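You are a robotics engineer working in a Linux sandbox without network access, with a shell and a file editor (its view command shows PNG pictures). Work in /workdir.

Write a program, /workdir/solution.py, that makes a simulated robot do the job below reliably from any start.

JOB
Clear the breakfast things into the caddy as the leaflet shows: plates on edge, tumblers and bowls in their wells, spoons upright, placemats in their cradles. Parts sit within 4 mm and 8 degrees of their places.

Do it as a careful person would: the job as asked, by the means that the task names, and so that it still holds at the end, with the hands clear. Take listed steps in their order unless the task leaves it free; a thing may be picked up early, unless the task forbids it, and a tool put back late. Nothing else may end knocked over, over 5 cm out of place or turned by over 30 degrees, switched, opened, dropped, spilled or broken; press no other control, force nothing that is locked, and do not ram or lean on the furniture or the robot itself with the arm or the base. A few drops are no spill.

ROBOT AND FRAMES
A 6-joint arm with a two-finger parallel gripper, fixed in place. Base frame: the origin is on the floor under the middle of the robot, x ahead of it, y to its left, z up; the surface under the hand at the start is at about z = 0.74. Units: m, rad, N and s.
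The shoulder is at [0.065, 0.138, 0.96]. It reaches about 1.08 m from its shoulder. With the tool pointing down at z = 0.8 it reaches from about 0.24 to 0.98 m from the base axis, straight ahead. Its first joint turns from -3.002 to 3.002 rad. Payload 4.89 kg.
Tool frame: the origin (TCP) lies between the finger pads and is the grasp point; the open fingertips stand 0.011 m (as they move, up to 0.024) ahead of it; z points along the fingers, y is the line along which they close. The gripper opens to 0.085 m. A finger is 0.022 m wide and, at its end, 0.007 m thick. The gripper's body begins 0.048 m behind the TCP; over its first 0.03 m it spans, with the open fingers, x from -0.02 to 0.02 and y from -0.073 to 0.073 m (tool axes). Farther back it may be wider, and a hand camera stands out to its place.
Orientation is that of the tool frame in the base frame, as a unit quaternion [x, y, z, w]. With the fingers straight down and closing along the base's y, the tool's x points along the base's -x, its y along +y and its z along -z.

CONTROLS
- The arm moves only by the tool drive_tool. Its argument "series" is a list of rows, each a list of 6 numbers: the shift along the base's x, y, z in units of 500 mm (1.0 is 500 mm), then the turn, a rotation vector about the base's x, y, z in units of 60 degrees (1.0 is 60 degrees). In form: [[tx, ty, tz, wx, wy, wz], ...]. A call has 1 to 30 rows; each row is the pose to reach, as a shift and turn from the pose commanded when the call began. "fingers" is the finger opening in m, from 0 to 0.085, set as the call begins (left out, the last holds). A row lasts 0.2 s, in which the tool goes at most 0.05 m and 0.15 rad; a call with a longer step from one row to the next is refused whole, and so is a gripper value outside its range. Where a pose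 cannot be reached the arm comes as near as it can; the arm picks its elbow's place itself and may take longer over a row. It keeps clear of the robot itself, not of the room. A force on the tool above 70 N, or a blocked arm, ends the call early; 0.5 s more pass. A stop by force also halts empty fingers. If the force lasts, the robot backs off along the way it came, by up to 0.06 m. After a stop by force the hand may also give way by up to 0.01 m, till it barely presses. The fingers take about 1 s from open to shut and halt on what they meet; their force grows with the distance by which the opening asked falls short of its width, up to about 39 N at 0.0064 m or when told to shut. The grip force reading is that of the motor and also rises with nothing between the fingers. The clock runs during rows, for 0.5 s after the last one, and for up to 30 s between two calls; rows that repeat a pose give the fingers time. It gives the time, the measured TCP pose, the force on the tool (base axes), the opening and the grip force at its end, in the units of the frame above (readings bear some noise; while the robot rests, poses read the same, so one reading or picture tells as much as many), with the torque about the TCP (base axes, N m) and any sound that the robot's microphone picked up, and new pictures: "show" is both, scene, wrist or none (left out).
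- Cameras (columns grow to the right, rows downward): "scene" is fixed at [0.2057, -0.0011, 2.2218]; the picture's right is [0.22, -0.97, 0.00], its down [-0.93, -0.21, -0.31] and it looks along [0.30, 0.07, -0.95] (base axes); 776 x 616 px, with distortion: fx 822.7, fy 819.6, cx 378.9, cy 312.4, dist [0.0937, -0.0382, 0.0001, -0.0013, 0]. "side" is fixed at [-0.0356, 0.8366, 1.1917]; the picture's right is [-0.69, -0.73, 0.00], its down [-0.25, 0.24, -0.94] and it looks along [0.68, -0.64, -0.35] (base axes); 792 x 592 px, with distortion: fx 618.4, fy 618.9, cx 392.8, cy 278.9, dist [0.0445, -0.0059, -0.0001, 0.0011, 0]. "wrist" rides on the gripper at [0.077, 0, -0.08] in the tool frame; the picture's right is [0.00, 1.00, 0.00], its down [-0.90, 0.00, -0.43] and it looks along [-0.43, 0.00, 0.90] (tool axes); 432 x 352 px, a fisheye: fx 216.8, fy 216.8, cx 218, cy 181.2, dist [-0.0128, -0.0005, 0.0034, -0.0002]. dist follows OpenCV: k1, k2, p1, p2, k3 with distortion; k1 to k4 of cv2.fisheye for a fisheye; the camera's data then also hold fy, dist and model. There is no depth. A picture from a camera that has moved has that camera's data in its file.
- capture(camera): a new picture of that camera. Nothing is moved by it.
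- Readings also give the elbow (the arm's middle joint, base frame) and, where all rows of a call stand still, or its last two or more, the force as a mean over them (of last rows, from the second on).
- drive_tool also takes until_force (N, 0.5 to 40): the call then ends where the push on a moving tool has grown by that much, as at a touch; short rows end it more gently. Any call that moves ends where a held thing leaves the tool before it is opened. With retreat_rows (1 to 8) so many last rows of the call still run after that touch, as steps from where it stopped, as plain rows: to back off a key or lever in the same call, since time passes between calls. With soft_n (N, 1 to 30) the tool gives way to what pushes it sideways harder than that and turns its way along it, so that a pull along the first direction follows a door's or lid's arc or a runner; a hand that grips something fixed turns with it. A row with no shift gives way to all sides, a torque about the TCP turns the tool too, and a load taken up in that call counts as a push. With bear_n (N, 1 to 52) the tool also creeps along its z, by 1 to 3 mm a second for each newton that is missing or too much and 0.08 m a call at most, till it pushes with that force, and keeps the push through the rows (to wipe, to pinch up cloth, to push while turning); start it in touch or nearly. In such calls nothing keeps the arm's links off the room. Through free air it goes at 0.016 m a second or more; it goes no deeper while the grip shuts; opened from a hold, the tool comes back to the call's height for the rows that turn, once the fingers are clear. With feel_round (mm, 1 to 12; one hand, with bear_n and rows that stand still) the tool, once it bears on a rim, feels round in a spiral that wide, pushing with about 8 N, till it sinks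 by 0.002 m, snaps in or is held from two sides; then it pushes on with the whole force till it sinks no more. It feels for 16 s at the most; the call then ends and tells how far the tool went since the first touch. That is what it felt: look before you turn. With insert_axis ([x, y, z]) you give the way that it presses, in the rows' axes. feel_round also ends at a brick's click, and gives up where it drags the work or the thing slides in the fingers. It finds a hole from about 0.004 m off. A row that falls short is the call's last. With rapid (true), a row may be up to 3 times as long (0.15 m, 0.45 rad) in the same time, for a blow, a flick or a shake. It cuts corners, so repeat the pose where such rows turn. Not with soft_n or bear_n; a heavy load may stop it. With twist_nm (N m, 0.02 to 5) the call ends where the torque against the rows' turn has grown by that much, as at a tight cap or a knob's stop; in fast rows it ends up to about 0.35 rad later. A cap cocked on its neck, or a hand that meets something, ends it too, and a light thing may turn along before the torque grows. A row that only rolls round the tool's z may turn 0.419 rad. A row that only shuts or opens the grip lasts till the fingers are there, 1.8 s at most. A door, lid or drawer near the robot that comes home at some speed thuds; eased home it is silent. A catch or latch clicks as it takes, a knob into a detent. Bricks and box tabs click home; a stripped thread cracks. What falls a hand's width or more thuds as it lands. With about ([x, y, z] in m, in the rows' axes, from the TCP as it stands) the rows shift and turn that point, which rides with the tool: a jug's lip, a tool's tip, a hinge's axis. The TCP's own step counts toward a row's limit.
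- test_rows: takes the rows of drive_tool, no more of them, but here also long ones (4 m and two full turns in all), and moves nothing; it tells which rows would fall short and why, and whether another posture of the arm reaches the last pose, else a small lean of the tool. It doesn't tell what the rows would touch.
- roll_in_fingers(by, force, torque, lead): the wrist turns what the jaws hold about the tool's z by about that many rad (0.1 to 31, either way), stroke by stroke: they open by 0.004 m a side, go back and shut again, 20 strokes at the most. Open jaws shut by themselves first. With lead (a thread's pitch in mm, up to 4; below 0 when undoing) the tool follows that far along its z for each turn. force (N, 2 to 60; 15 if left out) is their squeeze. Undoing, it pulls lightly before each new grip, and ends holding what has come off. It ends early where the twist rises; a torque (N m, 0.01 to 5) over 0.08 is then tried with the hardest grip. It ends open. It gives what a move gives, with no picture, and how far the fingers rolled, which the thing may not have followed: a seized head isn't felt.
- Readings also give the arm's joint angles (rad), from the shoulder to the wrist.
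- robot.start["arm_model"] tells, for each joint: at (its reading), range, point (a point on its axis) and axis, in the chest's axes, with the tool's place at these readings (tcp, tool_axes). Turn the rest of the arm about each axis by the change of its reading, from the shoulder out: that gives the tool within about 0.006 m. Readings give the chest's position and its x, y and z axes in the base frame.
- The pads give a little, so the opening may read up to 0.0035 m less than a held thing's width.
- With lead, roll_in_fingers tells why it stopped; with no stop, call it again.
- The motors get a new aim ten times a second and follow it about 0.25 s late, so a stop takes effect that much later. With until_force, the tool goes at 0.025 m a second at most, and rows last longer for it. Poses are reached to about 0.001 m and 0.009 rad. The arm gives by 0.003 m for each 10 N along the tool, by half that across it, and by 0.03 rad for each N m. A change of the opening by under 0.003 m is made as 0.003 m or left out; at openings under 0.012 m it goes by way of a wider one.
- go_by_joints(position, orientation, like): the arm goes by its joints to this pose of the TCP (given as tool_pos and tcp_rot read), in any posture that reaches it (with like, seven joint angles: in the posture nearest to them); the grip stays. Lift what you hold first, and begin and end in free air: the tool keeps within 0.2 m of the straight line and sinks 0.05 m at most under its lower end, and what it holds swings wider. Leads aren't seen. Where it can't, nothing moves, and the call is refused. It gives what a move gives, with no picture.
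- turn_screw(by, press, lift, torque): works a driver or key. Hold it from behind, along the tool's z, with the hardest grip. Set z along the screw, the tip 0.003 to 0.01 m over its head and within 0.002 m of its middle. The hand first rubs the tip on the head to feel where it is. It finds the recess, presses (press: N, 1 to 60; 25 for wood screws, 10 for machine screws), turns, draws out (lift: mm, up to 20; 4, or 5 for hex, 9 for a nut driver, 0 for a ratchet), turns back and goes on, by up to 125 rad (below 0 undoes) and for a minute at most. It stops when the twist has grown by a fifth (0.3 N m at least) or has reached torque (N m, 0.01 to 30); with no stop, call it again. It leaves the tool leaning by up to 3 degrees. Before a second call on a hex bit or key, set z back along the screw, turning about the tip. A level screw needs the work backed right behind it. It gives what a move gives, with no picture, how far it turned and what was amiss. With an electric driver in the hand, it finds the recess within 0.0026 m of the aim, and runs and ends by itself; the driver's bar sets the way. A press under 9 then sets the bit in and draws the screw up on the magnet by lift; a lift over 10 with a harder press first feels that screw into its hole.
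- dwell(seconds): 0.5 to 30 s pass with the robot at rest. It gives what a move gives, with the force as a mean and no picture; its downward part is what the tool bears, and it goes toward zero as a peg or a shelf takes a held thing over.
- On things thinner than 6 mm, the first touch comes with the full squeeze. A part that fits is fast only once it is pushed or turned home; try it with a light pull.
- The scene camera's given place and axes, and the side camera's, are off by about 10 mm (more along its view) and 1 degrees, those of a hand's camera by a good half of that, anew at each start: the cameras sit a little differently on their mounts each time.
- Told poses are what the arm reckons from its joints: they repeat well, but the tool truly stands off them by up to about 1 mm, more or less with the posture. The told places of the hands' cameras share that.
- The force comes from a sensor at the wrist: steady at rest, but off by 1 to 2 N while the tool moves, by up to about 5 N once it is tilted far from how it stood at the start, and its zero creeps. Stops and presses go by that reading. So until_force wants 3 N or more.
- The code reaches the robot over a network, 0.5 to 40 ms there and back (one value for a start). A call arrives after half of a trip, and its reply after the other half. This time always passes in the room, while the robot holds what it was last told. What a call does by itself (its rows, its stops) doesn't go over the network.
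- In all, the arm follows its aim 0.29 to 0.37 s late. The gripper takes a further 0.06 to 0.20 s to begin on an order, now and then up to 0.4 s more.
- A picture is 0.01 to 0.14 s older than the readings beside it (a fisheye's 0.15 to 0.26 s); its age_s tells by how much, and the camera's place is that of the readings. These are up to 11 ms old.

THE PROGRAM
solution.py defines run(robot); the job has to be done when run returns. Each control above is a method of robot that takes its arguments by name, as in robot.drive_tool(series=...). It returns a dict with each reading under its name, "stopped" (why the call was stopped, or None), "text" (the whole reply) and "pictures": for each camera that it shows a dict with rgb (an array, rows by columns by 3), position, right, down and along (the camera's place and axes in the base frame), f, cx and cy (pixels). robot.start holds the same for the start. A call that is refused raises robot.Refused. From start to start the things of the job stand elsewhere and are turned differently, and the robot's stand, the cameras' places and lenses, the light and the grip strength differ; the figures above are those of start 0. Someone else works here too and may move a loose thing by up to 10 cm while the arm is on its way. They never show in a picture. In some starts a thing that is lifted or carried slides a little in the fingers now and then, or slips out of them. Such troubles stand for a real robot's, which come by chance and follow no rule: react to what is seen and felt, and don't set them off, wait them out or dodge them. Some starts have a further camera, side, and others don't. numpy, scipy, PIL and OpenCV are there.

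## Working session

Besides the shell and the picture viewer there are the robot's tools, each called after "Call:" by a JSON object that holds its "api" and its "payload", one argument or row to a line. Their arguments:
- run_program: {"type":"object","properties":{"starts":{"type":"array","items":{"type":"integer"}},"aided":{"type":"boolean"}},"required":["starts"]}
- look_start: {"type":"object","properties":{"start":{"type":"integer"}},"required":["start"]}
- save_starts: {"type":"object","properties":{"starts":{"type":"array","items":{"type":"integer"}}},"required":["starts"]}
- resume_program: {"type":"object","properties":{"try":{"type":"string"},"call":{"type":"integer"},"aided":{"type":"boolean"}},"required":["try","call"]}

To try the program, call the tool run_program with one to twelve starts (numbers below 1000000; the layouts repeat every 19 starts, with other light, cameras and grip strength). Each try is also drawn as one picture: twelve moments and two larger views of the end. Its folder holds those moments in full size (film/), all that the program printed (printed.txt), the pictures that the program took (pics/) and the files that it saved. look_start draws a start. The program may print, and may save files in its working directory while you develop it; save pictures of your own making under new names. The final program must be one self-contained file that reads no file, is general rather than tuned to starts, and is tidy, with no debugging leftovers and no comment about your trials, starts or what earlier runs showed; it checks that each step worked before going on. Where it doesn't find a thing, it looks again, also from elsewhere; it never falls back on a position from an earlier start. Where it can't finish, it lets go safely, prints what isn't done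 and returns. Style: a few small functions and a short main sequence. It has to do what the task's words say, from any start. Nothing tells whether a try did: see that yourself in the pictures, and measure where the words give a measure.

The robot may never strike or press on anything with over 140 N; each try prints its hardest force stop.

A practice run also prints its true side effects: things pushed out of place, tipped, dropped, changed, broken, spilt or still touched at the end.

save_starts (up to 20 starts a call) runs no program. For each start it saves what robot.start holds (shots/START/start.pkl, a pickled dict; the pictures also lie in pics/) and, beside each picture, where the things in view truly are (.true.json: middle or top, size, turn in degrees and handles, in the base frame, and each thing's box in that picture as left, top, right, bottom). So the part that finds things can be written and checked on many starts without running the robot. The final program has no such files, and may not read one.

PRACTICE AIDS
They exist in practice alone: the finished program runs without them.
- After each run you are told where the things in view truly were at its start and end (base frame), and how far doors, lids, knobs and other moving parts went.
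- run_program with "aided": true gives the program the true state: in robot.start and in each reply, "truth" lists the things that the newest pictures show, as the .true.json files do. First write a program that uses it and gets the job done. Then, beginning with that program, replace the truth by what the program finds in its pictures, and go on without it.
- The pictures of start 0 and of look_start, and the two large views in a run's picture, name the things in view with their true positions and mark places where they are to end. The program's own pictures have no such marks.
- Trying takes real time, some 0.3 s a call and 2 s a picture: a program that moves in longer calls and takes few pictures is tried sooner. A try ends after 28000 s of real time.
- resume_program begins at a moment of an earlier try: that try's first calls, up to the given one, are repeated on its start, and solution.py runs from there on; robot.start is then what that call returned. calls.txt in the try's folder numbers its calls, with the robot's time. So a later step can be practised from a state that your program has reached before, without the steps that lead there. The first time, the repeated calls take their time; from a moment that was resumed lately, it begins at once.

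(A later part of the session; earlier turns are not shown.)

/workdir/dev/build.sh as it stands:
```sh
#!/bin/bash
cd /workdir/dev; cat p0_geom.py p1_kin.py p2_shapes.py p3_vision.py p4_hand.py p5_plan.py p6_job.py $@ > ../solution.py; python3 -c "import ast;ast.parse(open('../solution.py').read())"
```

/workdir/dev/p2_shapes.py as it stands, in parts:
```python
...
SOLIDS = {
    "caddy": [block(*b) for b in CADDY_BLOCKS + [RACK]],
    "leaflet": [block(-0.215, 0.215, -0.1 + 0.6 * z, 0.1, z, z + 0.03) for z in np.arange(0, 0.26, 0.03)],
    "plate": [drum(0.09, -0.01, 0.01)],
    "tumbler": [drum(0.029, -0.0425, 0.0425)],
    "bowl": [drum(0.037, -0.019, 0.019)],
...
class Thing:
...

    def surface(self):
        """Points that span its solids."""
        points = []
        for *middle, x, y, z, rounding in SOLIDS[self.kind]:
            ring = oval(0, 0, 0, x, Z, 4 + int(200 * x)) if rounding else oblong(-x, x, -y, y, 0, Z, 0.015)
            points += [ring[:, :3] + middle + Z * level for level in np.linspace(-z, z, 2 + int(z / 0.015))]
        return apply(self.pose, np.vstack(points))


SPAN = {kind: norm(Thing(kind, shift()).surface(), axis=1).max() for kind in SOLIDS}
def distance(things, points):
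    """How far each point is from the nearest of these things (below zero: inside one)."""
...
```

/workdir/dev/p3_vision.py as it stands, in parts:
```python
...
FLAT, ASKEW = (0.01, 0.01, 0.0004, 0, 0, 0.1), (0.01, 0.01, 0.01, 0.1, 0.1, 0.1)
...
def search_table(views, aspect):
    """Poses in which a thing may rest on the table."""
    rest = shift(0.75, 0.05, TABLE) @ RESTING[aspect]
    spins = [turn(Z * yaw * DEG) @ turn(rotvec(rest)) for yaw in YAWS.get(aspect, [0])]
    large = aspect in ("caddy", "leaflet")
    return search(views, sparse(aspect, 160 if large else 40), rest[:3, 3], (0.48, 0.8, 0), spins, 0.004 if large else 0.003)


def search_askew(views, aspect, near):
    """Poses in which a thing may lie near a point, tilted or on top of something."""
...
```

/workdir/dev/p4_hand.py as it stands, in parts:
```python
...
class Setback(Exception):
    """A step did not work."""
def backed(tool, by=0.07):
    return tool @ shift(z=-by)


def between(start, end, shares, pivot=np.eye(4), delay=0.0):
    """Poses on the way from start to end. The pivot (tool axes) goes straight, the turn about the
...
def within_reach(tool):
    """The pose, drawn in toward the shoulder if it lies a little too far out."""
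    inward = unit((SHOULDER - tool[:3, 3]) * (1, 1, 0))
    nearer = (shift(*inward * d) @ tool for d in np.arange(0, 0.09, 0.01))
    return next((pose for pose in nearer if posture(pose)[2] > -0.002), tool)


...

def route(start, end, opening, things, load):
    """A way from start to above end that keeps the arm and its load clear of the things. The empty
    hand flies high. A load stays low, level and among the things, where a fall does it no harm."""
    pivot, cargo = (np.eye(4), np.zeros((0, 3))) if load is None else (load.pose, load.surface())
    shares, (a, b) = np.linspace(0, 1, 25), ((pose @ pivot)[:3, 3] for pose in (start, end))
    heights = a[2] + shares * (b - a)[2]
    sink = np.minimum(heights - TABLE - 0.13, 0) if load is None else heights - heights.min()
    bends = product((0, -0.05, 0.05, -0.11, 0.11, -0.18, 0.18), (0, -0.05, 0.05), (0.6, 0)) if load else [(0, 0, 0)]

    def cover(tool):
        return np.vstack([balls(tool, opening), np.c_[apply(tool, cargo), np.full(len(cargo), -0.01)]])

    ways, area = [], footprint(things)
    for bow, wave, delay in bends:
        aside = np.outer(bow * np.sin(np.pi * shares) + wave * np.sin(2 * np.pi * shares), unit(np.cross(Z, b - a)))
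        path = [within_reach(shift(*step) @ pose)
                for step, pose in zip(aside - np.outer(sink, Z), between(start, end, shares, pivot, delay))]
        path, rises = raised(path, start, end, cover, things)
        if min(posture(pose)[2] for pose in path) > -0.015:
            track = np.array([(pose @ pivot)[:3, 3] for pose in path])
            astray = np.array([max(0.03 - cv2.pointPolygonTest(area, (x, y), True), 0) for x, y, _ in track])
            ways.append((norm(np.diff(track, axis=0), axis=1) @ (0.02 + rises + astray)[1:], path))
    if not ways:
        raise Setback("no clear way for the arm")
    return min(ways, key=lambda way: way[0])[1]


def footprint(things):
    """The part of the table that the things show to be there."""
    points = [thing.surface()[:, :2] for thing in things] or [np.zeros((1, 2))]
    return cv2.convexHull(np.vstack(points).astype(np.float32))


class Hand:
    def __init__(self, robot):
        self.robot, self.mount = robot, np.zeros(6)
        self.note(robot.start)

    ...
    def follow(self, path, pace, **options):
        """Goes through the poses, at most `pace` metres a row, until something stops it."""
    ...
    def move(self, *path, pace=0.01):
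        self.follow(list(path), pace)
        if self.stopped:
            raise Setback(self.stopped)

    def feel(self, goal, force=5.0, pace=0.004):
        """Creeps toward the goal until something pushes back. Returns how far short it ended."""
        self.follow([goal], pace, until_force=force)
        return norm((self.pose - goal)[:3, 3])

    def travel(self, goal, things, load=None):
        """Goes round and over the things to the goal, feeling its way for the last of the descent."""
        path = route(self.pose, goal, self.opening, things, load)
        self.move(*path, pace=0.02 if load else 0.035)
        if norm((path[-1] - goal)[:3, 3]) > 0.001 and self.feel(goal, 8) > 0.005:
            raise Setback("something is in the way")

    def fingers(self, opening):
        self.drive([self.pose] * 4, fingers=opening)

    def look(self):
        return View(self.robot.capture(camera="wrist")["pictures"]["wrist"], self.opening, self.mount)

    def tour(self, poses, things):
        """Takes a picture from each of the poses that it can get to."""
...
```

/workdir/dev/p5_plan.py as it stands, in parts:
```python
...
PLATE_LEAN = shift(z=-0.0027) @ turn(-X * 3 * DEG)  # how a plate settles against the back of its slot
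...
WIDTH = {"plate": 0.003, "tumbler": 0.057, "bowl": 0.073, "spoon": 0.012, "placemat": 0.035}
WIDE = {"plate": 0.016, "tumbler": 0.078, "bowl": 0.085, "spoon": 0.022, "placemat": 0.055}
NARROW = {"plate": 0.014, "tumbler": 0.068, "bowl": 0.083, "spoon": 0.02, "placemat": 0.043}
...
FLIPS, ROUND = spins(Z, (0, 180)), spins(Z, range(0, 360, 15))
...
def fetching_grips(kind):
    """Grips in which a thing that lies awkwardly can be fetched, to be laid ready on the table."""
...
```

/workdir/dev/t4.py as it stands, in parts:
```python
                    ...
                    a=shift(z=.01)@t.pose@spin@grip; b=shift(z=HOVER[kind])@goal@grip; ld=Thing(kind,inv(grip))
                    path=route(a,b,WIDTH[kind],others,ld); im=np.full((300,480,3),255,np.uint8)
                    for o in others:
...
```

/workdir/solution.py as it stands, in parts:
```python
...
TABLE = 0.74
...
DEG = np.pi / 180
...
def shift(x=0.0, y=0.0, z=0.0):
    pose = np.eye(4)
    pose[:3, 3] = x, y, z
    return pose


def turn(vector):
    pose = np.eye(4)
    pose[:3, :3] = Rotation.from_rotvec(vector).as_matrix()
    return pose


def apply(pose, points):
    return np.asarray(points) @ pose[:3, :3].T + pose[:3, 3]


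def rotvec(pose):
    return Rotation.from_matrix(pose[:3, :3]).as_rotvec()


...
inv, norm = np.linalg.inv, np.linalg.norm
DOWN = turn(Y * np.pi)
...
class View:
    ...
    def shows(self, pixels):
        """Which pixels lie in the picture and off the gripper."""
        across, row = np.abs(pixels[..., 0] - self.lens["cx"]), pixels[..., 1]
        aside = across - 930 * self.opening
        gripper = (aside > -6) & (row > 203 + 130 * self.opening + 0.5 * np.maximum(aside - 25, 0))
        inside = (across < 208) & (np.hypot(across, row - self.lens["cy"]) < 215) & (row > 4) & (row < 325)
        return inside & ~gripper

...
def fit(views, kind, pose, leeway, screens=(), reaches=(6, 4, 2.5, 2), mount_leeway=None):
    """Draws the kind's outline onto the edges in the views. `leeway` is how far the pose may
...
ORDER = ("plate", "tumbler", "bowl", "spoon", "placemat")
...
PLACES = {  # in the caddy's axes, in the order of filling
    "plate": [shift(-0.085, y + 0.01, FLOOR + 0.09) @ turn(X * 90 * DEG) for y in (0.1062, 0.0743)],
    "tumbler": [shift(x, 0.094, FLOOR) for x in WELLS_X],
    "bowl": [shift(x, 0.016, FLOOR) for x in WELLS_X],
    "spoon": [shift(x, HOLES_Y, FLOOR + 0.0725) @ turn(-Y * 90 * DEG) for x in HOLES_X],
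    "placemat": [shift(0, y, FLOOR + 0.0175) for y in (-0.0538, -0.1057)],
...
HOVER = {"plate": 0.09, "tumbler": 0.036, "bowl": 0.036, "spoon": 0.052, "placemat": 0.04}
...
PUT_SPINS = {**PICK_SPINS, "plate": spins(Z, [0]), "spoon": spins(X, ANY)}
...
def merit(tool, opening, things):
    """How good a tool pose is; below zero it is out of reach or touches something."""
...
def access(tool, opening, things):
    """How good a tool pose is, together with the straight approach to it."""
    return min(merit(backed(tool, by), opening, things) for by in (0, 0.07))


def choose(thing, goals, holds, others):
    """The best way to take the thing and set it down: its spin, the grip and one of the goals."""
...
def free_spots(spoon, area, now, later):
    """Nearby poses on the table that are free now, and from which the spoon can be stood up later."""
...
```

View /workdir/v/a.png

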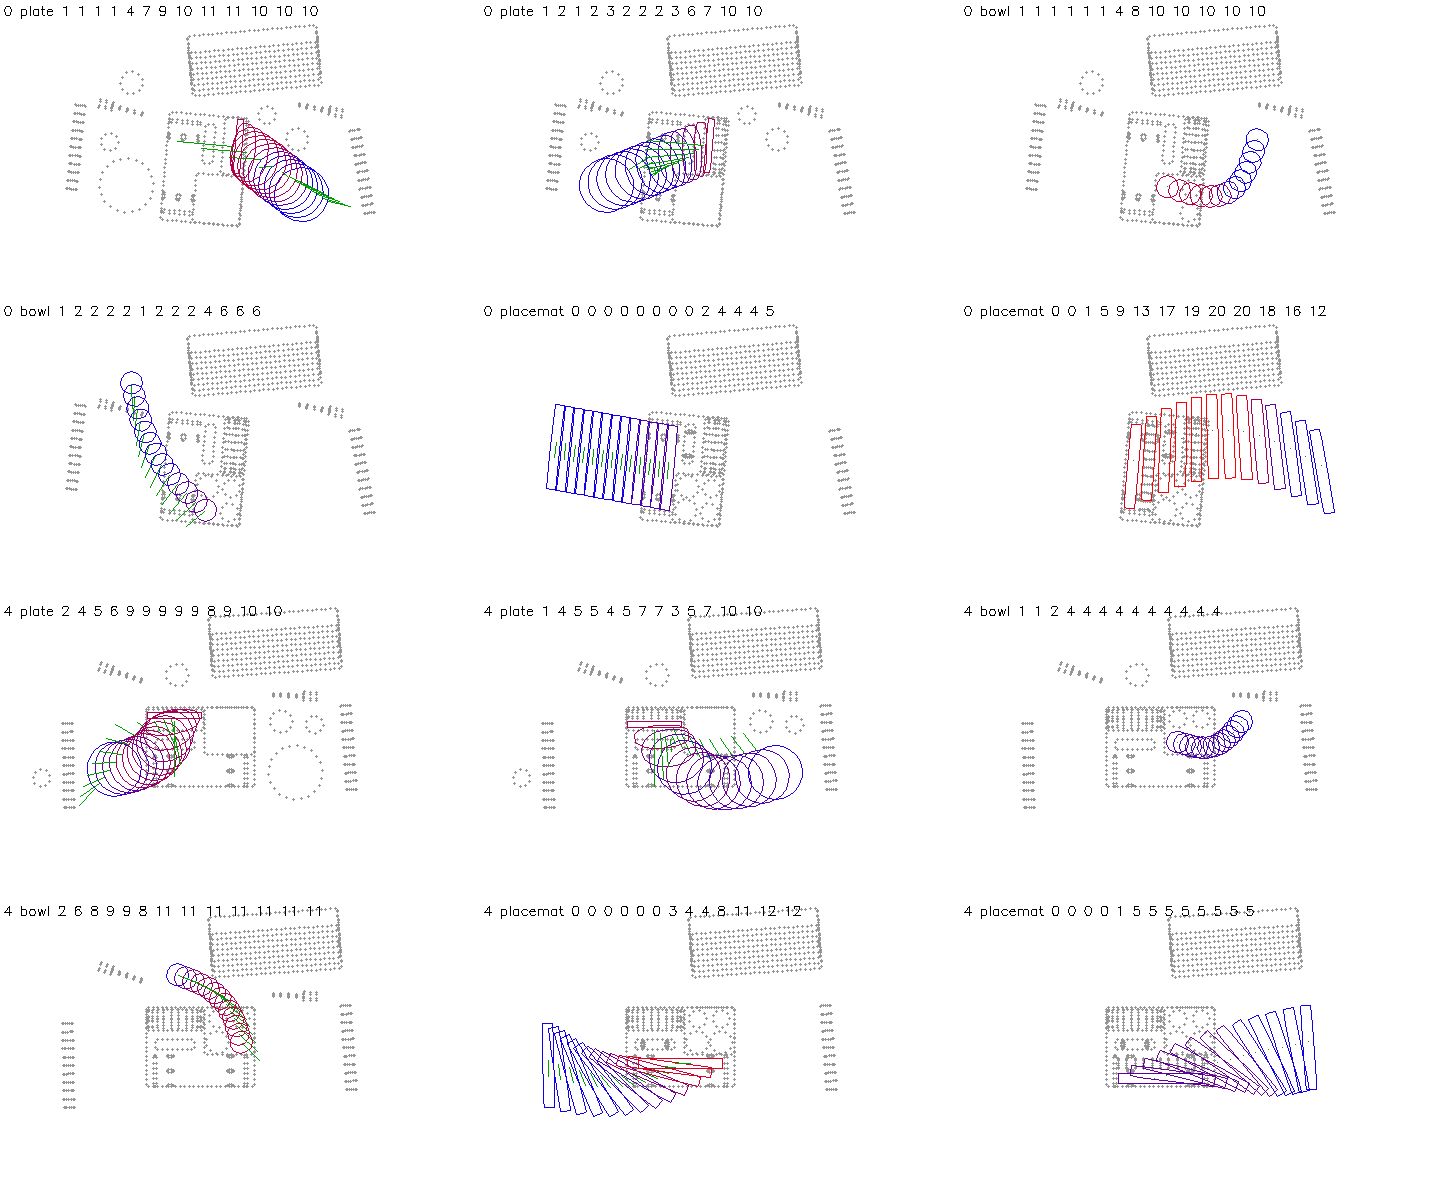

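```bash
cd /workdir/dev; cat > p6_job.py <<'E'
# ---------------------------------------------------------------- keeping track of the things

SETTLED = (0.003, 0.003, 0.002, 0.03, 0.03, 0.03)
SLACK = {"plate": (0.0022, 0.004, 0.004), "placemat": (0.0024, 0.0035, 0.0035)}
SURVEYS = [[turn(Z * bearing * DEG) @ shift(radius, 0, height) @ DOWN for bearing, radius in stops] for height, stops in (
    (1.1, ((-38, 0.55), (4, 0.5), (46, 0.55), (36, 0.83), (4, 0.83), (-30, 0.83))),
    (1.04, ((-42, 0.7), (-20, 0.88), (22, 0.9), (46, 0.78), (26, 0.58), (-18, 0.58))))]


def around(point, away=0.33):
    """Tool poses from which the camera sees a point of the table from several sides."""
    x, y = point[:2]
    return [shift(x, y, TABLE + 0.03) @ turn(Z * (np.arctan2(y, x) + yaw * DEG)) @ turn(-Y * tilt * DEG) @ DOWN
            @ shift(0.35 * away - 0.077, 0, 0.08 - 0.937 * away) for yaw, tilt in ((-160, 0), (-80, 0), (0, 20), (100, 0))]


def confirm(views, thing, screens):
    """The thing's pose as the views show it: unchanged if they don't show its spot, None if it is gone."""
    views = [view for view in views if norm((view.camera - thing.pose)[:3, 3]) < 0.42]
    seen = fit(views, thing, FLAT if thing.resting else SETTLED, screens) if views else None
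    if seen is None or seen.sight < 0.4:
        return thing.pose
    return seen.pose if seen.share > 0.35 and norm((seen.pose - thing.pose)[:3, 3]) < 0.012 else None


class Scene:
    def __init__(self, caddy, leaflet):
        self.caddy, self.leaflet, self.things = caddy, leaflet, []
        self.doubt, self.fresh = None, False

    def besides(self, thing=None):
        return [self.caddy, self.leaflet] + [other for other in self.things if other is not thing]

    def of(self, kind):
        return [thing for thing in self.things if thing.kind == kind]

    def seat(self, kind, place):
        """The pose in which a thing comes to rest in the place."""
        return self.caddy.pose @ place @ (PLATE_LEAN if kind == "plate" else shift())

    def misfit(self, thing, place):
        """How far the thing is from sitting in the place; up to 1 is well within what is allowed."""
        seat = self.seat(thing.kind, place)
        apart = (thing.pose - seat)[:3, 3] @ self.caddy.pose[:3, :3]
        parallel = thing.pose[:3, 2] @ seat[:3, 2]
        tilt = np.arccos(np.clip(abs(parallel) if thing.kind == "placemat" else parallel, -1, 1))
        return max(*np.abs(apart) / SLACK.get(thing.kind, 0.0035), tilt / (6 * DEG))

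    def unfilled(self, allowed):
        return [(kind, place) for kind in ORDER for place in PLACES[kind]
                if not any(self.misfit(thing, place) < allowed for thing in self.of(kind))]

    def check(self, view, skip, screens=()):
        """Makes sure that what else the view shows on the table is still where it was."""
        for thing in [] if self.fresh else [self.caddy] + self.things:
            screening = [other for other in self.besides(thing) if other is not skip] + list(screens)
            if thing is not skip and thing.resting and confirm([view], thing, screening) is None:
                raise Setback(f"the {thing.kind} has been moved")

    def candidates(self, views, kind):
        """Where a missing thing may be, each with how convincing that is."""
        guesses = [(0.05, self.seat(kind, place) @ turn(Z * (kind == "spoon")), SETTLED)
                   for place in PLACES[kind] if self.doubt is not None]
        for aspect in (kind, "toppled") if kind == "tumbler" and self.doubt is not None else (kind,):
            guesses += [(0.05, pose, FLAT) for score, pose in search_table(views, aspect)
                        if score > 0.3 and distance([self.caddy, self.leaflet], pose[None, :3, 3])[0] > 0]
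            if self.doubt is not None:
                guesses += [(-0.05, pose, ASKEW) for _, pose in search_askew(views, aspect, self.doubt)]
        for bonus, pose, leeway in guesses:
            near = sorted(views, key=lambda view: norm((view.camera - pose)[:3, 3]))[:5]
            seen = fit(near, Thing(kind, pose), leeway, self.besides(), reaches=(4, 3, 2))
            yield seen.share * min(seen.sight / 1.5, 1) + bonus, seen

    def update(self, views):
        """Brings the known things into line with the views, and adds those that were missing."""
        pose = confirm(views, self.caddy, self.besides())
        self.caddy.pose = find_caddy(views, (6, 4, 3, 2)).pose if pose is None else pose
        for thing in self.things[:]:
            pose = confirm(views, thing, self.besides(thing))
            if pose is None:
                self.things.remove(thing)
            else:
                thing.pose = pose
        found = [guess for kind in ORDER if len(self.of(kind)) < 2 for guess in self.candidates(views, kind)]
        for quality, thing in sorted(found, key=lambda guess: -guess[0]):
            clash = any(min(distance([a], b.core()).min() for a, b in ((thing, other), (other, thing))) < -0.002
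                        for other in self.things)
            if quality > 0.5 and len(self.of(thing.kind)) < 2 and not clash:
                self.things.append(thing)


def find_caddy(views, reaches):
    caddy = Thing("caddy", search_table(views, "caddy")[0][1])
    return fit(views, caddy, FLAT, [caddy], reaches=reaches)


def explore(hand):
    """Finds the caddy and the leaflet, fits the camera's mount on the caddy, then finds the things."""
    views = []
    for poses in SURVEYS:
        views += hand.tour(poses, [])
        caddy, leaflet = find_caddy(views, (4, 3)), Thing("leaflet", search_table(views, "leaflet")[0][1])
        views += hand.tour(around(caddy.pose[:3, 3], 0.27), [leaflet])
        for reaches in ((4, 3), (8, 6, 4), (3, 2, 1.5)):
            seen = views if reaches != (4, 3) else views[:6]
            caddy = fit(seen, caddy, FLAT + (0.006,) * 3 + (0.012,) * 3, [caddy], reaches=reaches)
        if caddy.share > 0.3:
            scene = Scene(caddy, leaflet)
            take_stock(hand, scene, [[], SURVEYS[1]], views)
            return scene
    raise Setback("the caddy was not found")


def take_stock(hand, scene, tours, views=()):
    """Makes one tour after the other until all things are accounted for."""
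    for poses in tours:
        views = [*views, *hand.tour(poses, scene.besides())]
        scene.update(views)
        if len(scene.things) == 2 * len(ORDER):
            break
    scene.doubt, scene.fresh = None, True


# ---------------------------------------------------------------- the job

IN_HAND = (0.004, 0.0007, 0.004, 0.02, 0.06, 0.015)


def holds(hand, kind):
    return hand.opening > 0.001 and abs(hand.opening - WIDTH[kind]) < 0.004


def check_grip(hand, load):
    """Sees how the load now sits in the fingers. Returns the picture."""
    view = hand.look()
    seen = fit([view], Thing(load.kind, hand.pose @ load.pose), IN_HAND, frame=hand.pose, reaches=(10, 6, 4, 2.5, 2))
    if not holds(hand, load.kind) or seen.share < 0.3:
        raise Setback(f"the {load.kind} is not held properly")
    load.pose = inv(hand.pose) @ seen.pose
    return view


def grasp(hand, scene, thing, spin, opening, grip):
    hand.fingers(min(opening, hand.opening))
    hand.travel(backed(thing.pose @ spin @ grip), scene.besides())
    hand.fingers(opening)
    view = hand.look()
    pose = confirm([view], thing, scene.besides(thing))
    if pose is None:
        raise Setback(f"the {thing.kind} is not where it was")
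    thing.pose = pose
    scene.check(view, thing, [thing])
    hand.move(backed(pose @ spin @ grip))
    if hand.feel(pose @ spin @ grip, 6) > 0.005:
        raise Setback("the fingers landed on something")
    hand.fingers(0)
    if not holds(hand, thing.kind):
        raise Setback(f"the fingers missed the {thing.kind}")


def deliver(hand, scene, thing, load, goal):
    """Carries the load over the goal and lowers it by feel, trying again a little aside if it snags."""
    far = norm((thing.pose - goal)[:3, 3]) > 0.012
    hover = shift(z=HOVER[load.kind] if far else 0.004)
    hand.move(shift(z=0.011 if far else 0.004) @ hand.pose, pace=0.006)
    if far:
        check_grip(hand, load)
        hand.travel(hover @ goal @ inv(load.pose), scene.besides(thing), load)
    for aside in 0.0025 * np.array([0 * X, 0 * X, X, -X, Y, -Y]):
        view = check_grip(hand, load)
        scene.check(view, thing, [Thing(load.kind, hand.pose @ load.pose)])
        aim = shift(*aside) @ goal @ inv(load.pose)
        hand.move(hover @ aim)
        if hand.feel(shift(z=-0.002) @ aim, pace=0.002) < 0.007:
            return
        hand.move(hover @ aim)
    raise Setback(f"the {load.kind} does not go in")


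def transfer(hand, scene, thing, spin, opening, grip, goal):
    """Takes the thing to the goal, and sees where it has come to rest. If that fails, puts it back."""
    grasp(hand, scene, thing, spin, opening, grip)
    origin, load = hand.pose, Thing(thing.kind, inv(grip))
    try:
        deliver(hand, scene, thing, load, goal)
    except Setback:
        hand.fingers(0)
        if holds(hand, thing.kind):
            hand.travel(shift(z=0.025) @ origin, scene.besides(thing), load)
            hand.feel(origin)
        thing.pose = hand.pose @ load.pose
        scene.things.remove(thing)
        raise
    hand.fingers(NARROW[thing.kind])
    thing.pose = goal @ PLATE_LEAN if thing.kind == "plate" and goal[2, 2] < 0.5 else goal
    hand.move(backed(hand.pose, 0.03 if thing.kind == "plate" else 0.045), pace=0.008)
    pose = confirm([hand.look()], thing, scene.besides(thing))
    if pose is None:
        raise Setback(f"the {thing.kind} did not stay where it was put")
    thing.pose, scene.fresh = pose, False


def square(hand, scene, spoon, seat):
    """Pinches a standing spoon by its bowl and turns it the way the leaflet shows."""
    options = []
    for flip, spin in product(FLIPS, FLIPS):
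        grip = shift(z=0.066) @ DOWN @ turn(Z * 90 * DEG) @ flip
        start, end = spoon.pose @ grip, seat @ spin @ grip
        worst = min(merit(pose, 0.026, scene.besides(spoon)) for pose in between(start, end, np.linspace(0, 1, 7)))
        options.append((worst - 0.003 * norm(rotvec(end @ inv(start))), start, end))
    _, start, end = max(options, key=lambda option: option[0])
    hand.fingers(min(hand.opening, 0.026))
    hand.travel(backed(start, 0.05), scene.besides())
    hand.fingers(0.026)
    if hand.feel(start, 4) > 0.005:
        raise Setback("the fingers landed on the spoon")
    hand.fingers(0.003)
    hand.move(end, pace=0.03)
    if not 0.004 < hand.opening < 0.009:
        raise Setback("the fingers missed the spoon's bowl")
    hand.fingers(0.02)
    hand.move(backed(end, 0.05))
    spoon.pose = seat


def fetching_plan(scene, thing, later):
    """A way to lay a thing that lies awkwardly ready on the table."""
    spots = free_spots(thing, scene.area, scene.besides(thing), later)
    return choose(thing, spots, scene.besides(thing), fetching=True)


def fetch_far_spoons(hand, scene):
    """Lays ready the spoons that the arm could not get at past the filled caddy."""
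    later = [scene.caddy, scene.leaflet, *scene.of("placemat")]
    later += [Thing(kind, scene.seat(kind, place)) for kind in ORDER[:3] for place in PLACES[kind]]
    for spoon in scene.of("spoon"):
        if max(access(spoon.pose @ grip, WIDE["spoon"], later) for grip, _ in fetching_grips("spoon")) < 0.01:
            plan = fetching_plan(scene, spoon, later)
            if plan:
                scene.busy = spoon
                transfer(hand, scene, spoon, *plan)
    return True


def fill(hand, scene, kind, place, allowed):
    """Does the next thing that the place needs. Tells whether nothing more can be done for it."""
    seat = scene.seat(kind, place)
    free = [thing for thing in scene.of(kind)
            if all(other is place or scene.misfit(thing, other) > 3 for other in PLACES[kind])]
    for thing in sorted(free, key=lambda thing: norm((thing.pose - seat)[:3, 3])):
        scene.busy = thing
        if scene.misfit(thing, place) < allowed:
            if kind == "spoon" and abs(thing.pose[:3, 0] @ seat[:3, 1]) > 0.05:
                square(hand, scene, thing, seat)
            return True
        others = scene.besides(thing)
        plan = choose(thing, [scene.caddy.pose @ place @ spin for spin in PUT_SPINS[kind]], others)
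        plan = plan or fetching_plan(scene, thing, others)
        if plan:
            transfer(hand, scene, thing, *plan)
            return False
    return True


def withdraw(hand):
    """Lets go and rises clear."""
    hand.fingers(min(hand.opening + 0.012, 0.085))
    back = backed(hand.pose, 0.03)
    hand.follow([back, within_reach(shift(z=max(TABLE + 0.2 - back[2, 3], 0)) @ back)], 0.01)


def persist(hand, scene, step):
    """Repeats a step until it is finished. After a setback, finds out anew where everything is."""
    for attempt in range(8):
        try:
            if scene.doubt is not None:
                take_stock(hand, scene, [around(scene.doubt), *SURVEYS])
            if step(attempt):
                return
        except Setback as setback:
            print(f"Looking again: {setback}")
            scene.doubt = scene.busy.pose[:3, 3]
            withdraw(hand)


def run(robot):
    hand = Hand(robot)
    try:
        scene = explore(hand)
    except Setback as setback:
        print(f"Nothing is cleared away: {setback}")
        return
    persist(hand, scene, lambda _: fetch_far_spoons(hand, scene))
    for allowed in (1, 1.3, 1.5):
        for kind, place in scene.unfilled(allowed):
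            persist(hand, scene, lambda attempt: fill(hand, scene, kind, place, allowed + 0.1 * attempt))
        scene.doubt = scene.caddy.pose[:3, 3]
        persist(hand, scene, lambda _: True)
        if not scene.unfilled(1.3):
            break
    for kind, _ in scene.unfilled(1.7):
        print(f"Not done: a {kind} is not in its place")
E
python3 - <<'E'
s=open('p6_job.py').read()
s=s.replace('''        self.doubt, self.fresh = None, False
''','''        self.busy, self.doubt, self.fresh, self.area = caddy, None, False, None
''')
s=s.replace('''            take_stock(hand, scene, [[], SURVEYS[1]], views)
''','''            take_stock(hand, scene, [[], SURVEYS[1]], views)
            hand.area = footprint(scene.besides())
''')
s=s.replace("self.fresh, self.area = caddy, None, False, None","self.fresh = caddy, None, False")
s=s.replace("def fetching_plan(scene, thing, later):","def fetching_plan(hand, scene, thing, later):").replace("scene.area","hand.area").replace("fetching_plan(scene,","fetching_plan(hand, scene,")
open('p6_job.py','w').write(s)
s=open('p4_hand.py').read()
s=s.replace("def route(start, end, opening, things, load):","def route(start, end, opening, things, load, area):").replace("ways, area = [], footprint(things)","ways = []")
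s=s.replace('''    points = [thing.surface()[:, :2] for thing in things] or [np.zeros((1, 2))]
    return cv2.convexHull(np.vstack(points).astype(np.float32))''','''    return cv2.convexHull(np.vstack([thing.surface()[:, :2] for thing in things]).astype(np.float32))''')
s=s.replace("self.robot, self.mount = robot, np.zeros(6)","self.robot, self.mount, self.area = robot, np.zeros(6), np.zeros((1, 2), np.float32)").replace("things, load)\n        self.move","things, load, self.area)\n        self.move")
open('p4_hand.py','w').write(s)
s=open('p2_shapes.py').read()
s=s.replace('''    def surface(self):''','''    def core(self):
        """Points along its axis, well inside it."""
        length = max(abs(solid[2]) + solid[5] for solid in SOLIDS[self.kind]) - 0.005
        return apply(self.pose, np.linspace(-length * Z, length * Z, 15))

    def surface(self):''')
open('p2_shapes.py','w').write(s)
E
sed -i 's/others,ld)/others,ld,area)/' t2.py t4.py
cat > harness.py <<'E'


# ======== development harness
import pickle as _pk, traceback as _tb, time as _tm, sys as _sys
_run = run
_DROP = globals().get('_DROP')
_S = dict(n=0, hand=None, scene=None, tag='', loaded=0)
_KIND={'clearing caddy':'caddy','breakfast plate':'plate','steel curry bowl':'bowl','steel tumbler':'tumbler','breakfast spoon':'spoon','rolled placemat':'placemat','leaflet':'leaflet'}
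class _Proxy:
    def __init__(s, robot): s._r = robot; s.start = robot.start; s.Refused = robot.Refused; s.log = []; s.n = 0; s.last = robot.start; s.truth = []
    def __getattr__(s, name):
        f = getattr(s._r, name)
        def call(**k):
            s.n += 1
            r = f(**k)
            if name == 'capture':
                sc = _S['scene']; s.truth = r.get('truth') or []
                s.log.append(dict(n=s.n, pic=r['pictures'][k['camera']], tool_pos=s.last['tool_pos'], tcp_rot=s.last['tcp_rot'], width=s.last['width'], truth=r.get('truth'), mount=_S['hand'].mount.copy(),
                    known=[(t.kind, t.pose.copy()) for t in sc.besides()] if sc else [], by=_sys._getframe(2).f_code.co_name))
                print('    [pic %d call %d %s]' % (len(s.log) - 1, s.n, s.log[-1]['by']))
            elif 'tool_pos' in r:
                s.last = r
                extra = [l[:70] for l in r['text'].split('\n') if l.split(':')[0] not in ('time_s', 'tool_pos', 'tcp_rot', 'force', 'mean force', 'wrist_torque', 'width', 'grasp_force', 'joint angles', 'elbow', "joints allow a turn about the tool's z of", 'chest position', 'chest axes')]
                if extra: print('    [call %d] %s F=%s w=%s' % (s.n, ' | '.join(extra), r['force'], r['width']))
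            return r
        return call
def _wrap(owner, name, after):
    f = getattr(owner, name) if owner else globals()[name]
    def g(*a, **k):
        r = f(*a, **k); after(r, *a, **k); return r
    if owner: setattr(owner, name, g)
    else: globals()[name] = g
_wrap(Hand, '__init__', lambda r, s, *a: _S.update(hand=s))
_wrap(Scene, '__init__', lambda r, s, *a: _S.update(scene=s))
def _err(t):
    d = [np.array(u['centre']) - t.pose[:3, 3] for u in _S['p'].truth if _KIND[u['name']] == t.kind]
    if t.kind == 'caddy': d = [e * (1, 1, 0) for e in d]
    return (1000 * min(d, key=norm)).round(1) if d else ''
def _fitted(r, views, thing, *a, **k):
    by = _sys._getframe(2).f_code.co_name
    if by == 'candidates' or r.sight < 0.4 and by == 'confirm' and _sys._getframe(3).f_code.co_name == 'check': return
    if by == 'confirm': by = _sys._getframe(3).f_code.co_name
    print('  fit %s %s n%d share %.2f sight %.2f moved %s %.1fdeg err %s' % (by, r.kind, len(views), r.share, r.sight, (1000 * (r.pose - thing.pose)[:3, 3]).round(1), norm(rotvec(r.pose @ inv(thing.pose))) / DEG, _err(r)))
_wrap(None, 'fit', _fitted)
_cand = Scene.candidates
def _cand2(s, views, kind):
    c = sorted(_cand(s, views, kind), key=lambda g: -g[0])
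    print('  cand', kind, ' '.join('%.2f(%.2f s%.1f %s t%d)' % (q, t.share, t.sight, t.pose[:3, 3].round(3), np.arccos(np.clip(t.pose[2, 2], -1, 1)) / DEG) for q, t in c[:5]))
    return c
Scene.candidates = _cand2
_wrap(Hand, 'feel', lambda r, s, *a, **k: print('  feel short %.1f' % (1000 * r), _sys._getframe(2).f_code.co_name) if r > .0015 else 0)
_tr = transfer
def transfer(hand, scene, thing, spin, opening, grip, goal):
    print('== %s from %s to %s opening %.3f  t=%.0f cpu=%.0f' % (thing.kind, thing.pose[:3, 3].round(3), goal[:3, 3].round(3), opening, _S['p'].last['time_s'], _tm.process_time()))
    _tr(hand, scene, thing, spin, opening, grip, goal)
    print('  misfit %.2f' % min(scene.misfit(thing, p) for p in PLACES[thing.kind]), (1000 * min((((thing.pose - scene.seat(thing.kind, p))[:3, 3] @ scene.caddy.pose[:3, :3]) for p in PLACES[thing.kind]), key=norm)).round(1))
_trav = Hand.travel
def _travel(s, goal, things, load=None):
    if load is not None and _DROP:
        _S['loaded'] += 1
        rng = np.random.default_rng(int(1e6 * abs(s.mount[0])) + _S['loaded'])
        if load.kind in _DROP and not _S.get(load.kind) and rng.random() < .6:
            _S[load.kind] = 1
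            path = route(s.pose, goal, s.opening, things, load, s.area); k = int(rng.integers(3, 25))
            s.move(*path[:k], pace=0.02)
            print('  DROP', load.kind, 'at', k, (s.pose @ load.pose)[:3, 3].round(3))
            s.fingers(min(s.opening + .02, .085)); s.move(shift(z=.03) @ backed(s.pose, .03))
            raise Setback('test drop')
    _trav(s, goal, things, load)
Hand.travel = _travel
def run(robot):
    np.set_printoptions(suppress=True, linewidth=200)
    p = _S['p'] = _Proxy(robot)
    out = _sys.stdout; _sys.stdout = open('trace.txt', 'w', buffering=1)
    try: _run(p)
    except Exception: _tb.print_exc(file=_sys.stdout); print('CRASH', file=out)
    finally:
        print('END t=%.0f cpu=%.0f' % (p.last['time_s'], _tm.process_time()))
        _sys.stdout.close(); _sys.stdout = out
        for l in open('trace.txt'):
            if l.startswith(('Look', 'Not')): print(l[:110].strip())
        _pk.dump(p.log, open('log.pkl', 'wb'))
E
./build.sh harness.py; cd ..; python3 -c "exec(open('solution.py').read()); print(SPAN)"
```

```text
{'caddy': np.float64(0.232050918779155), 'leaflet': np.float64(0.3568549347346124), 'plate': np.float64(0.09055385138137417), 'tumbler': np.float64(0.05145143341054747), 'bowl': np.float64(0.041593268686170845), 'spoon': np.float64(0.07377330140369211), 'placemat': np.float64(0.14108951059522462)}
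```

Call:
{"api": "run_program", "payload": {
  "starts": [14,3],
  "aided": true
}}

```text
start 14: the program ran to its end; ended at 1264 s after 534 calls; force stops 0; side effects: none; picture: runs/010_start14/film.png
truly, at the start (base frame, m): clearing caddy middle [0.658, 0.07, 0.784], turned -90.0 degrees; breakfast plate middle [0.557, 0.36, 0.75], turned 90.0 degrees; steel curry bowl middle [0.713, 0.348, 0.759], turned -85.0 degrees; steel tumbler middle [0.903, 0.305, 0.782], turned -118.0 degrees; breakfast spoon middle [0.805, 0.378, 0.746], turned 79.0 degrees; rolled placemat middle [0.663, 0.556, 0.757], turned 0.0 degrees; breakfast plate middle [0.575, -0.235, 0.75], turned -20.0 degrees; steel curry bowl middle [0.735, -0.185, 0.759], turned -90.0 degrees; steel tumbler middle [0.753, -0.293, 0.782], turned -89.0 degrees; breakfast spoon middle [0.825, -0.261, 0.746], turned -88.0 degrees; rolled placemat middle [0.61, -0.408, 0.757], turned 1.0 degrees; leaflet middle [0.98, 0.014, 0.873], turned -94.0 degrees
truly, at the end (base frame, m): clearing caddy middle [0.658, 0.07, 0.784], turned -90.0 degrees; breakfast plate middle [0.767, 0.155, 0.841], turned 88.0 degrees; steel curry bowl middle [0.672, -0.067, 0.771], turned -86.0 degrees; steel tumbler middle [0.752, -0.066, 0.794], turned -113.0 degrees; breakfast spoon middle [0.665, 0.194, 0.824], turned 8.0 degrees; rolled placemat middle [0.604, 0.07, 0.769], turned 90.0 degrees; breakfast plate middle [0.735, 0.155, 0.841], turned 85.0 degrees; steel curry bowl middle [0.673, 0.012, 0.771], turned -85.0 degrees; steel tumbler middle [0.752, 0.011, 0.794], turned -87.0 degrees; breakfast spoon middle [0.665, 0.115, 0.824], turned 6.0 degrees; rolled placemat middle [0.55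, 0.07, 0.77], turned -90.0 degrees; leaflet middle [0.98, 0.014, 0.873], turned -94.0 degrees
Looking again: the placemat is not held properly
Looking again: the placemat is not held properly
Looking again: the placemat is not held properly
Looking again: the placemat is not held properly
Looking again: the placemat is not held properly
Looking again: the placemat is not held properly
Looking again: the placemat is not held properly
Looking again: the placemat is not held properly
Not done: a plate is not in its place

start 3: the program ran to its end; ended at 1524 s after 755 calls; force stops 0; side effects: none; picture: runs/010_start3/film.png
truly, at the start (base frame, m): clearing caddy middle [0.723, 0.024, 0.784], turned -91.0 degrees; breakfast plate middle [0.657, 0.325, 0.75], turned -83.0 degrees; steel curry bowl middle [0.825, 0.315, 0.759], turned -34.0 degrees; steel tumbler middle [0.916, 0.191, 0.782], turned -162.0 degrees; breakfast spoon middle [1.023, 0.259, 0.746], turned 105.0 degrees; rolled placemat middle [0.805, 0.513, 0.757], turned -6.0 degrees; breakfast plate middle [0.675, -0.285, 0.75], turned -20.0 degrees; steel curry bowl middle [0.839, -0.214, 0.759], turned -86.0 degrees; steel tumbler middle [0.841, -0.371, 0.782], turned -104.0 degrees; breakfast spoon middle [0.933, -0.259, 0.746], turned -110.0 degrees; rolled placemat middle [0.755, -0.482, 0.757], turned 14.0 degrees
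truly, at the end (base frame, m): clearing caddy middle [0.723, 0.024, 0.784], turned -91.0 degrees; breakfast plate middle [0.834, 0.107, 0.841], turned -98.0 degrees; steel curry bowl middle [0.736, -0.112, 0.771], turned -9.0 degrees; steel tumbler middle [0.817, -0.036, 0.794], turned 142.0 degrees; breakfast spoon middle [0.874, 0.419, 0.746], turned 150.0 degrees; rolled placemat middle [0.805, 0.513, 0.757], turned -6.0 degrees; breakfast plate middle [0.802, 0.108, 0.842], turned 88.0 degrees; steel curry bowl middle [0.738, -0.034, 0.771], turned -113.0 degrees; steel tumbler middle [0.815, -0.113, 0.794], turned -114.0 degrees; breakfast spoon middle [0.933, -0.259, 0.746], turned -110.0 degrees; rolled placemat middle [0.755, -0.482, 0.757], turned 14.0 degrees
 no clear way for the arm
Looking again: no clear way for the arm
Looking again: no clear way for the arm
Looking again: no clear way for the arm
Looking again: no clear way for the arm
Looking again: no clear way for the arm
Looking again: no clear way for the arm
Looking again: no clear way for the arm
Looking again: no clear way for the arm
Looking again: no clear way for the arm
Looking again: no clear way for the arm
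Looking again: no clear way for the arm
Looking again: no clear way for the arm
Looking again: no clear way for the arm
Looking again: no clear way for the arm
Looking again: no clear way for the arm
Looking again: no clear way for the arm
Looking again: no clear way for the arm
Looking again: no clear way for the arm
Looking again: no clear way for the arm
Looking again: no clear way for the arm
Looking again: no clear way for the arm
Looking again: no clear way for the arm
Looking again: no clear way for the arm
Looking again: no clear way for the arm
Looking again: the spoon does not go in
Looking again: no clear way for the arm
Looking again: no clear way for the arm
Looking again: no clear way for the arm
Looking again: no clear way for the arm
Looking again: no clear way for the arm
Looking again: no clear way for the arm
Looking again: no clear way for the arm
Looking again: no clear way for the arm
Looking again: no clear way for the arm
Looking again: no clear way for the arm
Looking again: no clear way for the arm
Looking again: no clear way for the arm
Looking again: no clear way for the arm
Looking again: no clear way for the arm
Looking again: no clear way for the arm
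Looking again: no clear way for the arm
Looking again: no clear way for the arm
Looking again: no clear way for the arm
Looking again: no clear way for the arm
Looking again: no clear way for the arm
Looking again: no clear way for the arm
Looking again: no clear way for the arm
Looking again: no clear way for the arm
Looking again: no clear way for the arm
Looking again: no clear way for the arm
Looking again: no clear way for the arm
Looking again: no clear way for the arm
Looking again: no clear way for the arm
Looking again: no clear way for the arm
Looking again: no clear way for the arm
Looking again: no clear way for the arm
Not done: a plate is not in its place
Not done: a plate is not in its place
Not done: a spoon is not in its place
Not done: a spoon is not in its place
Not done: a placemat is not in its place
Not done: a placemat is not in its place
```

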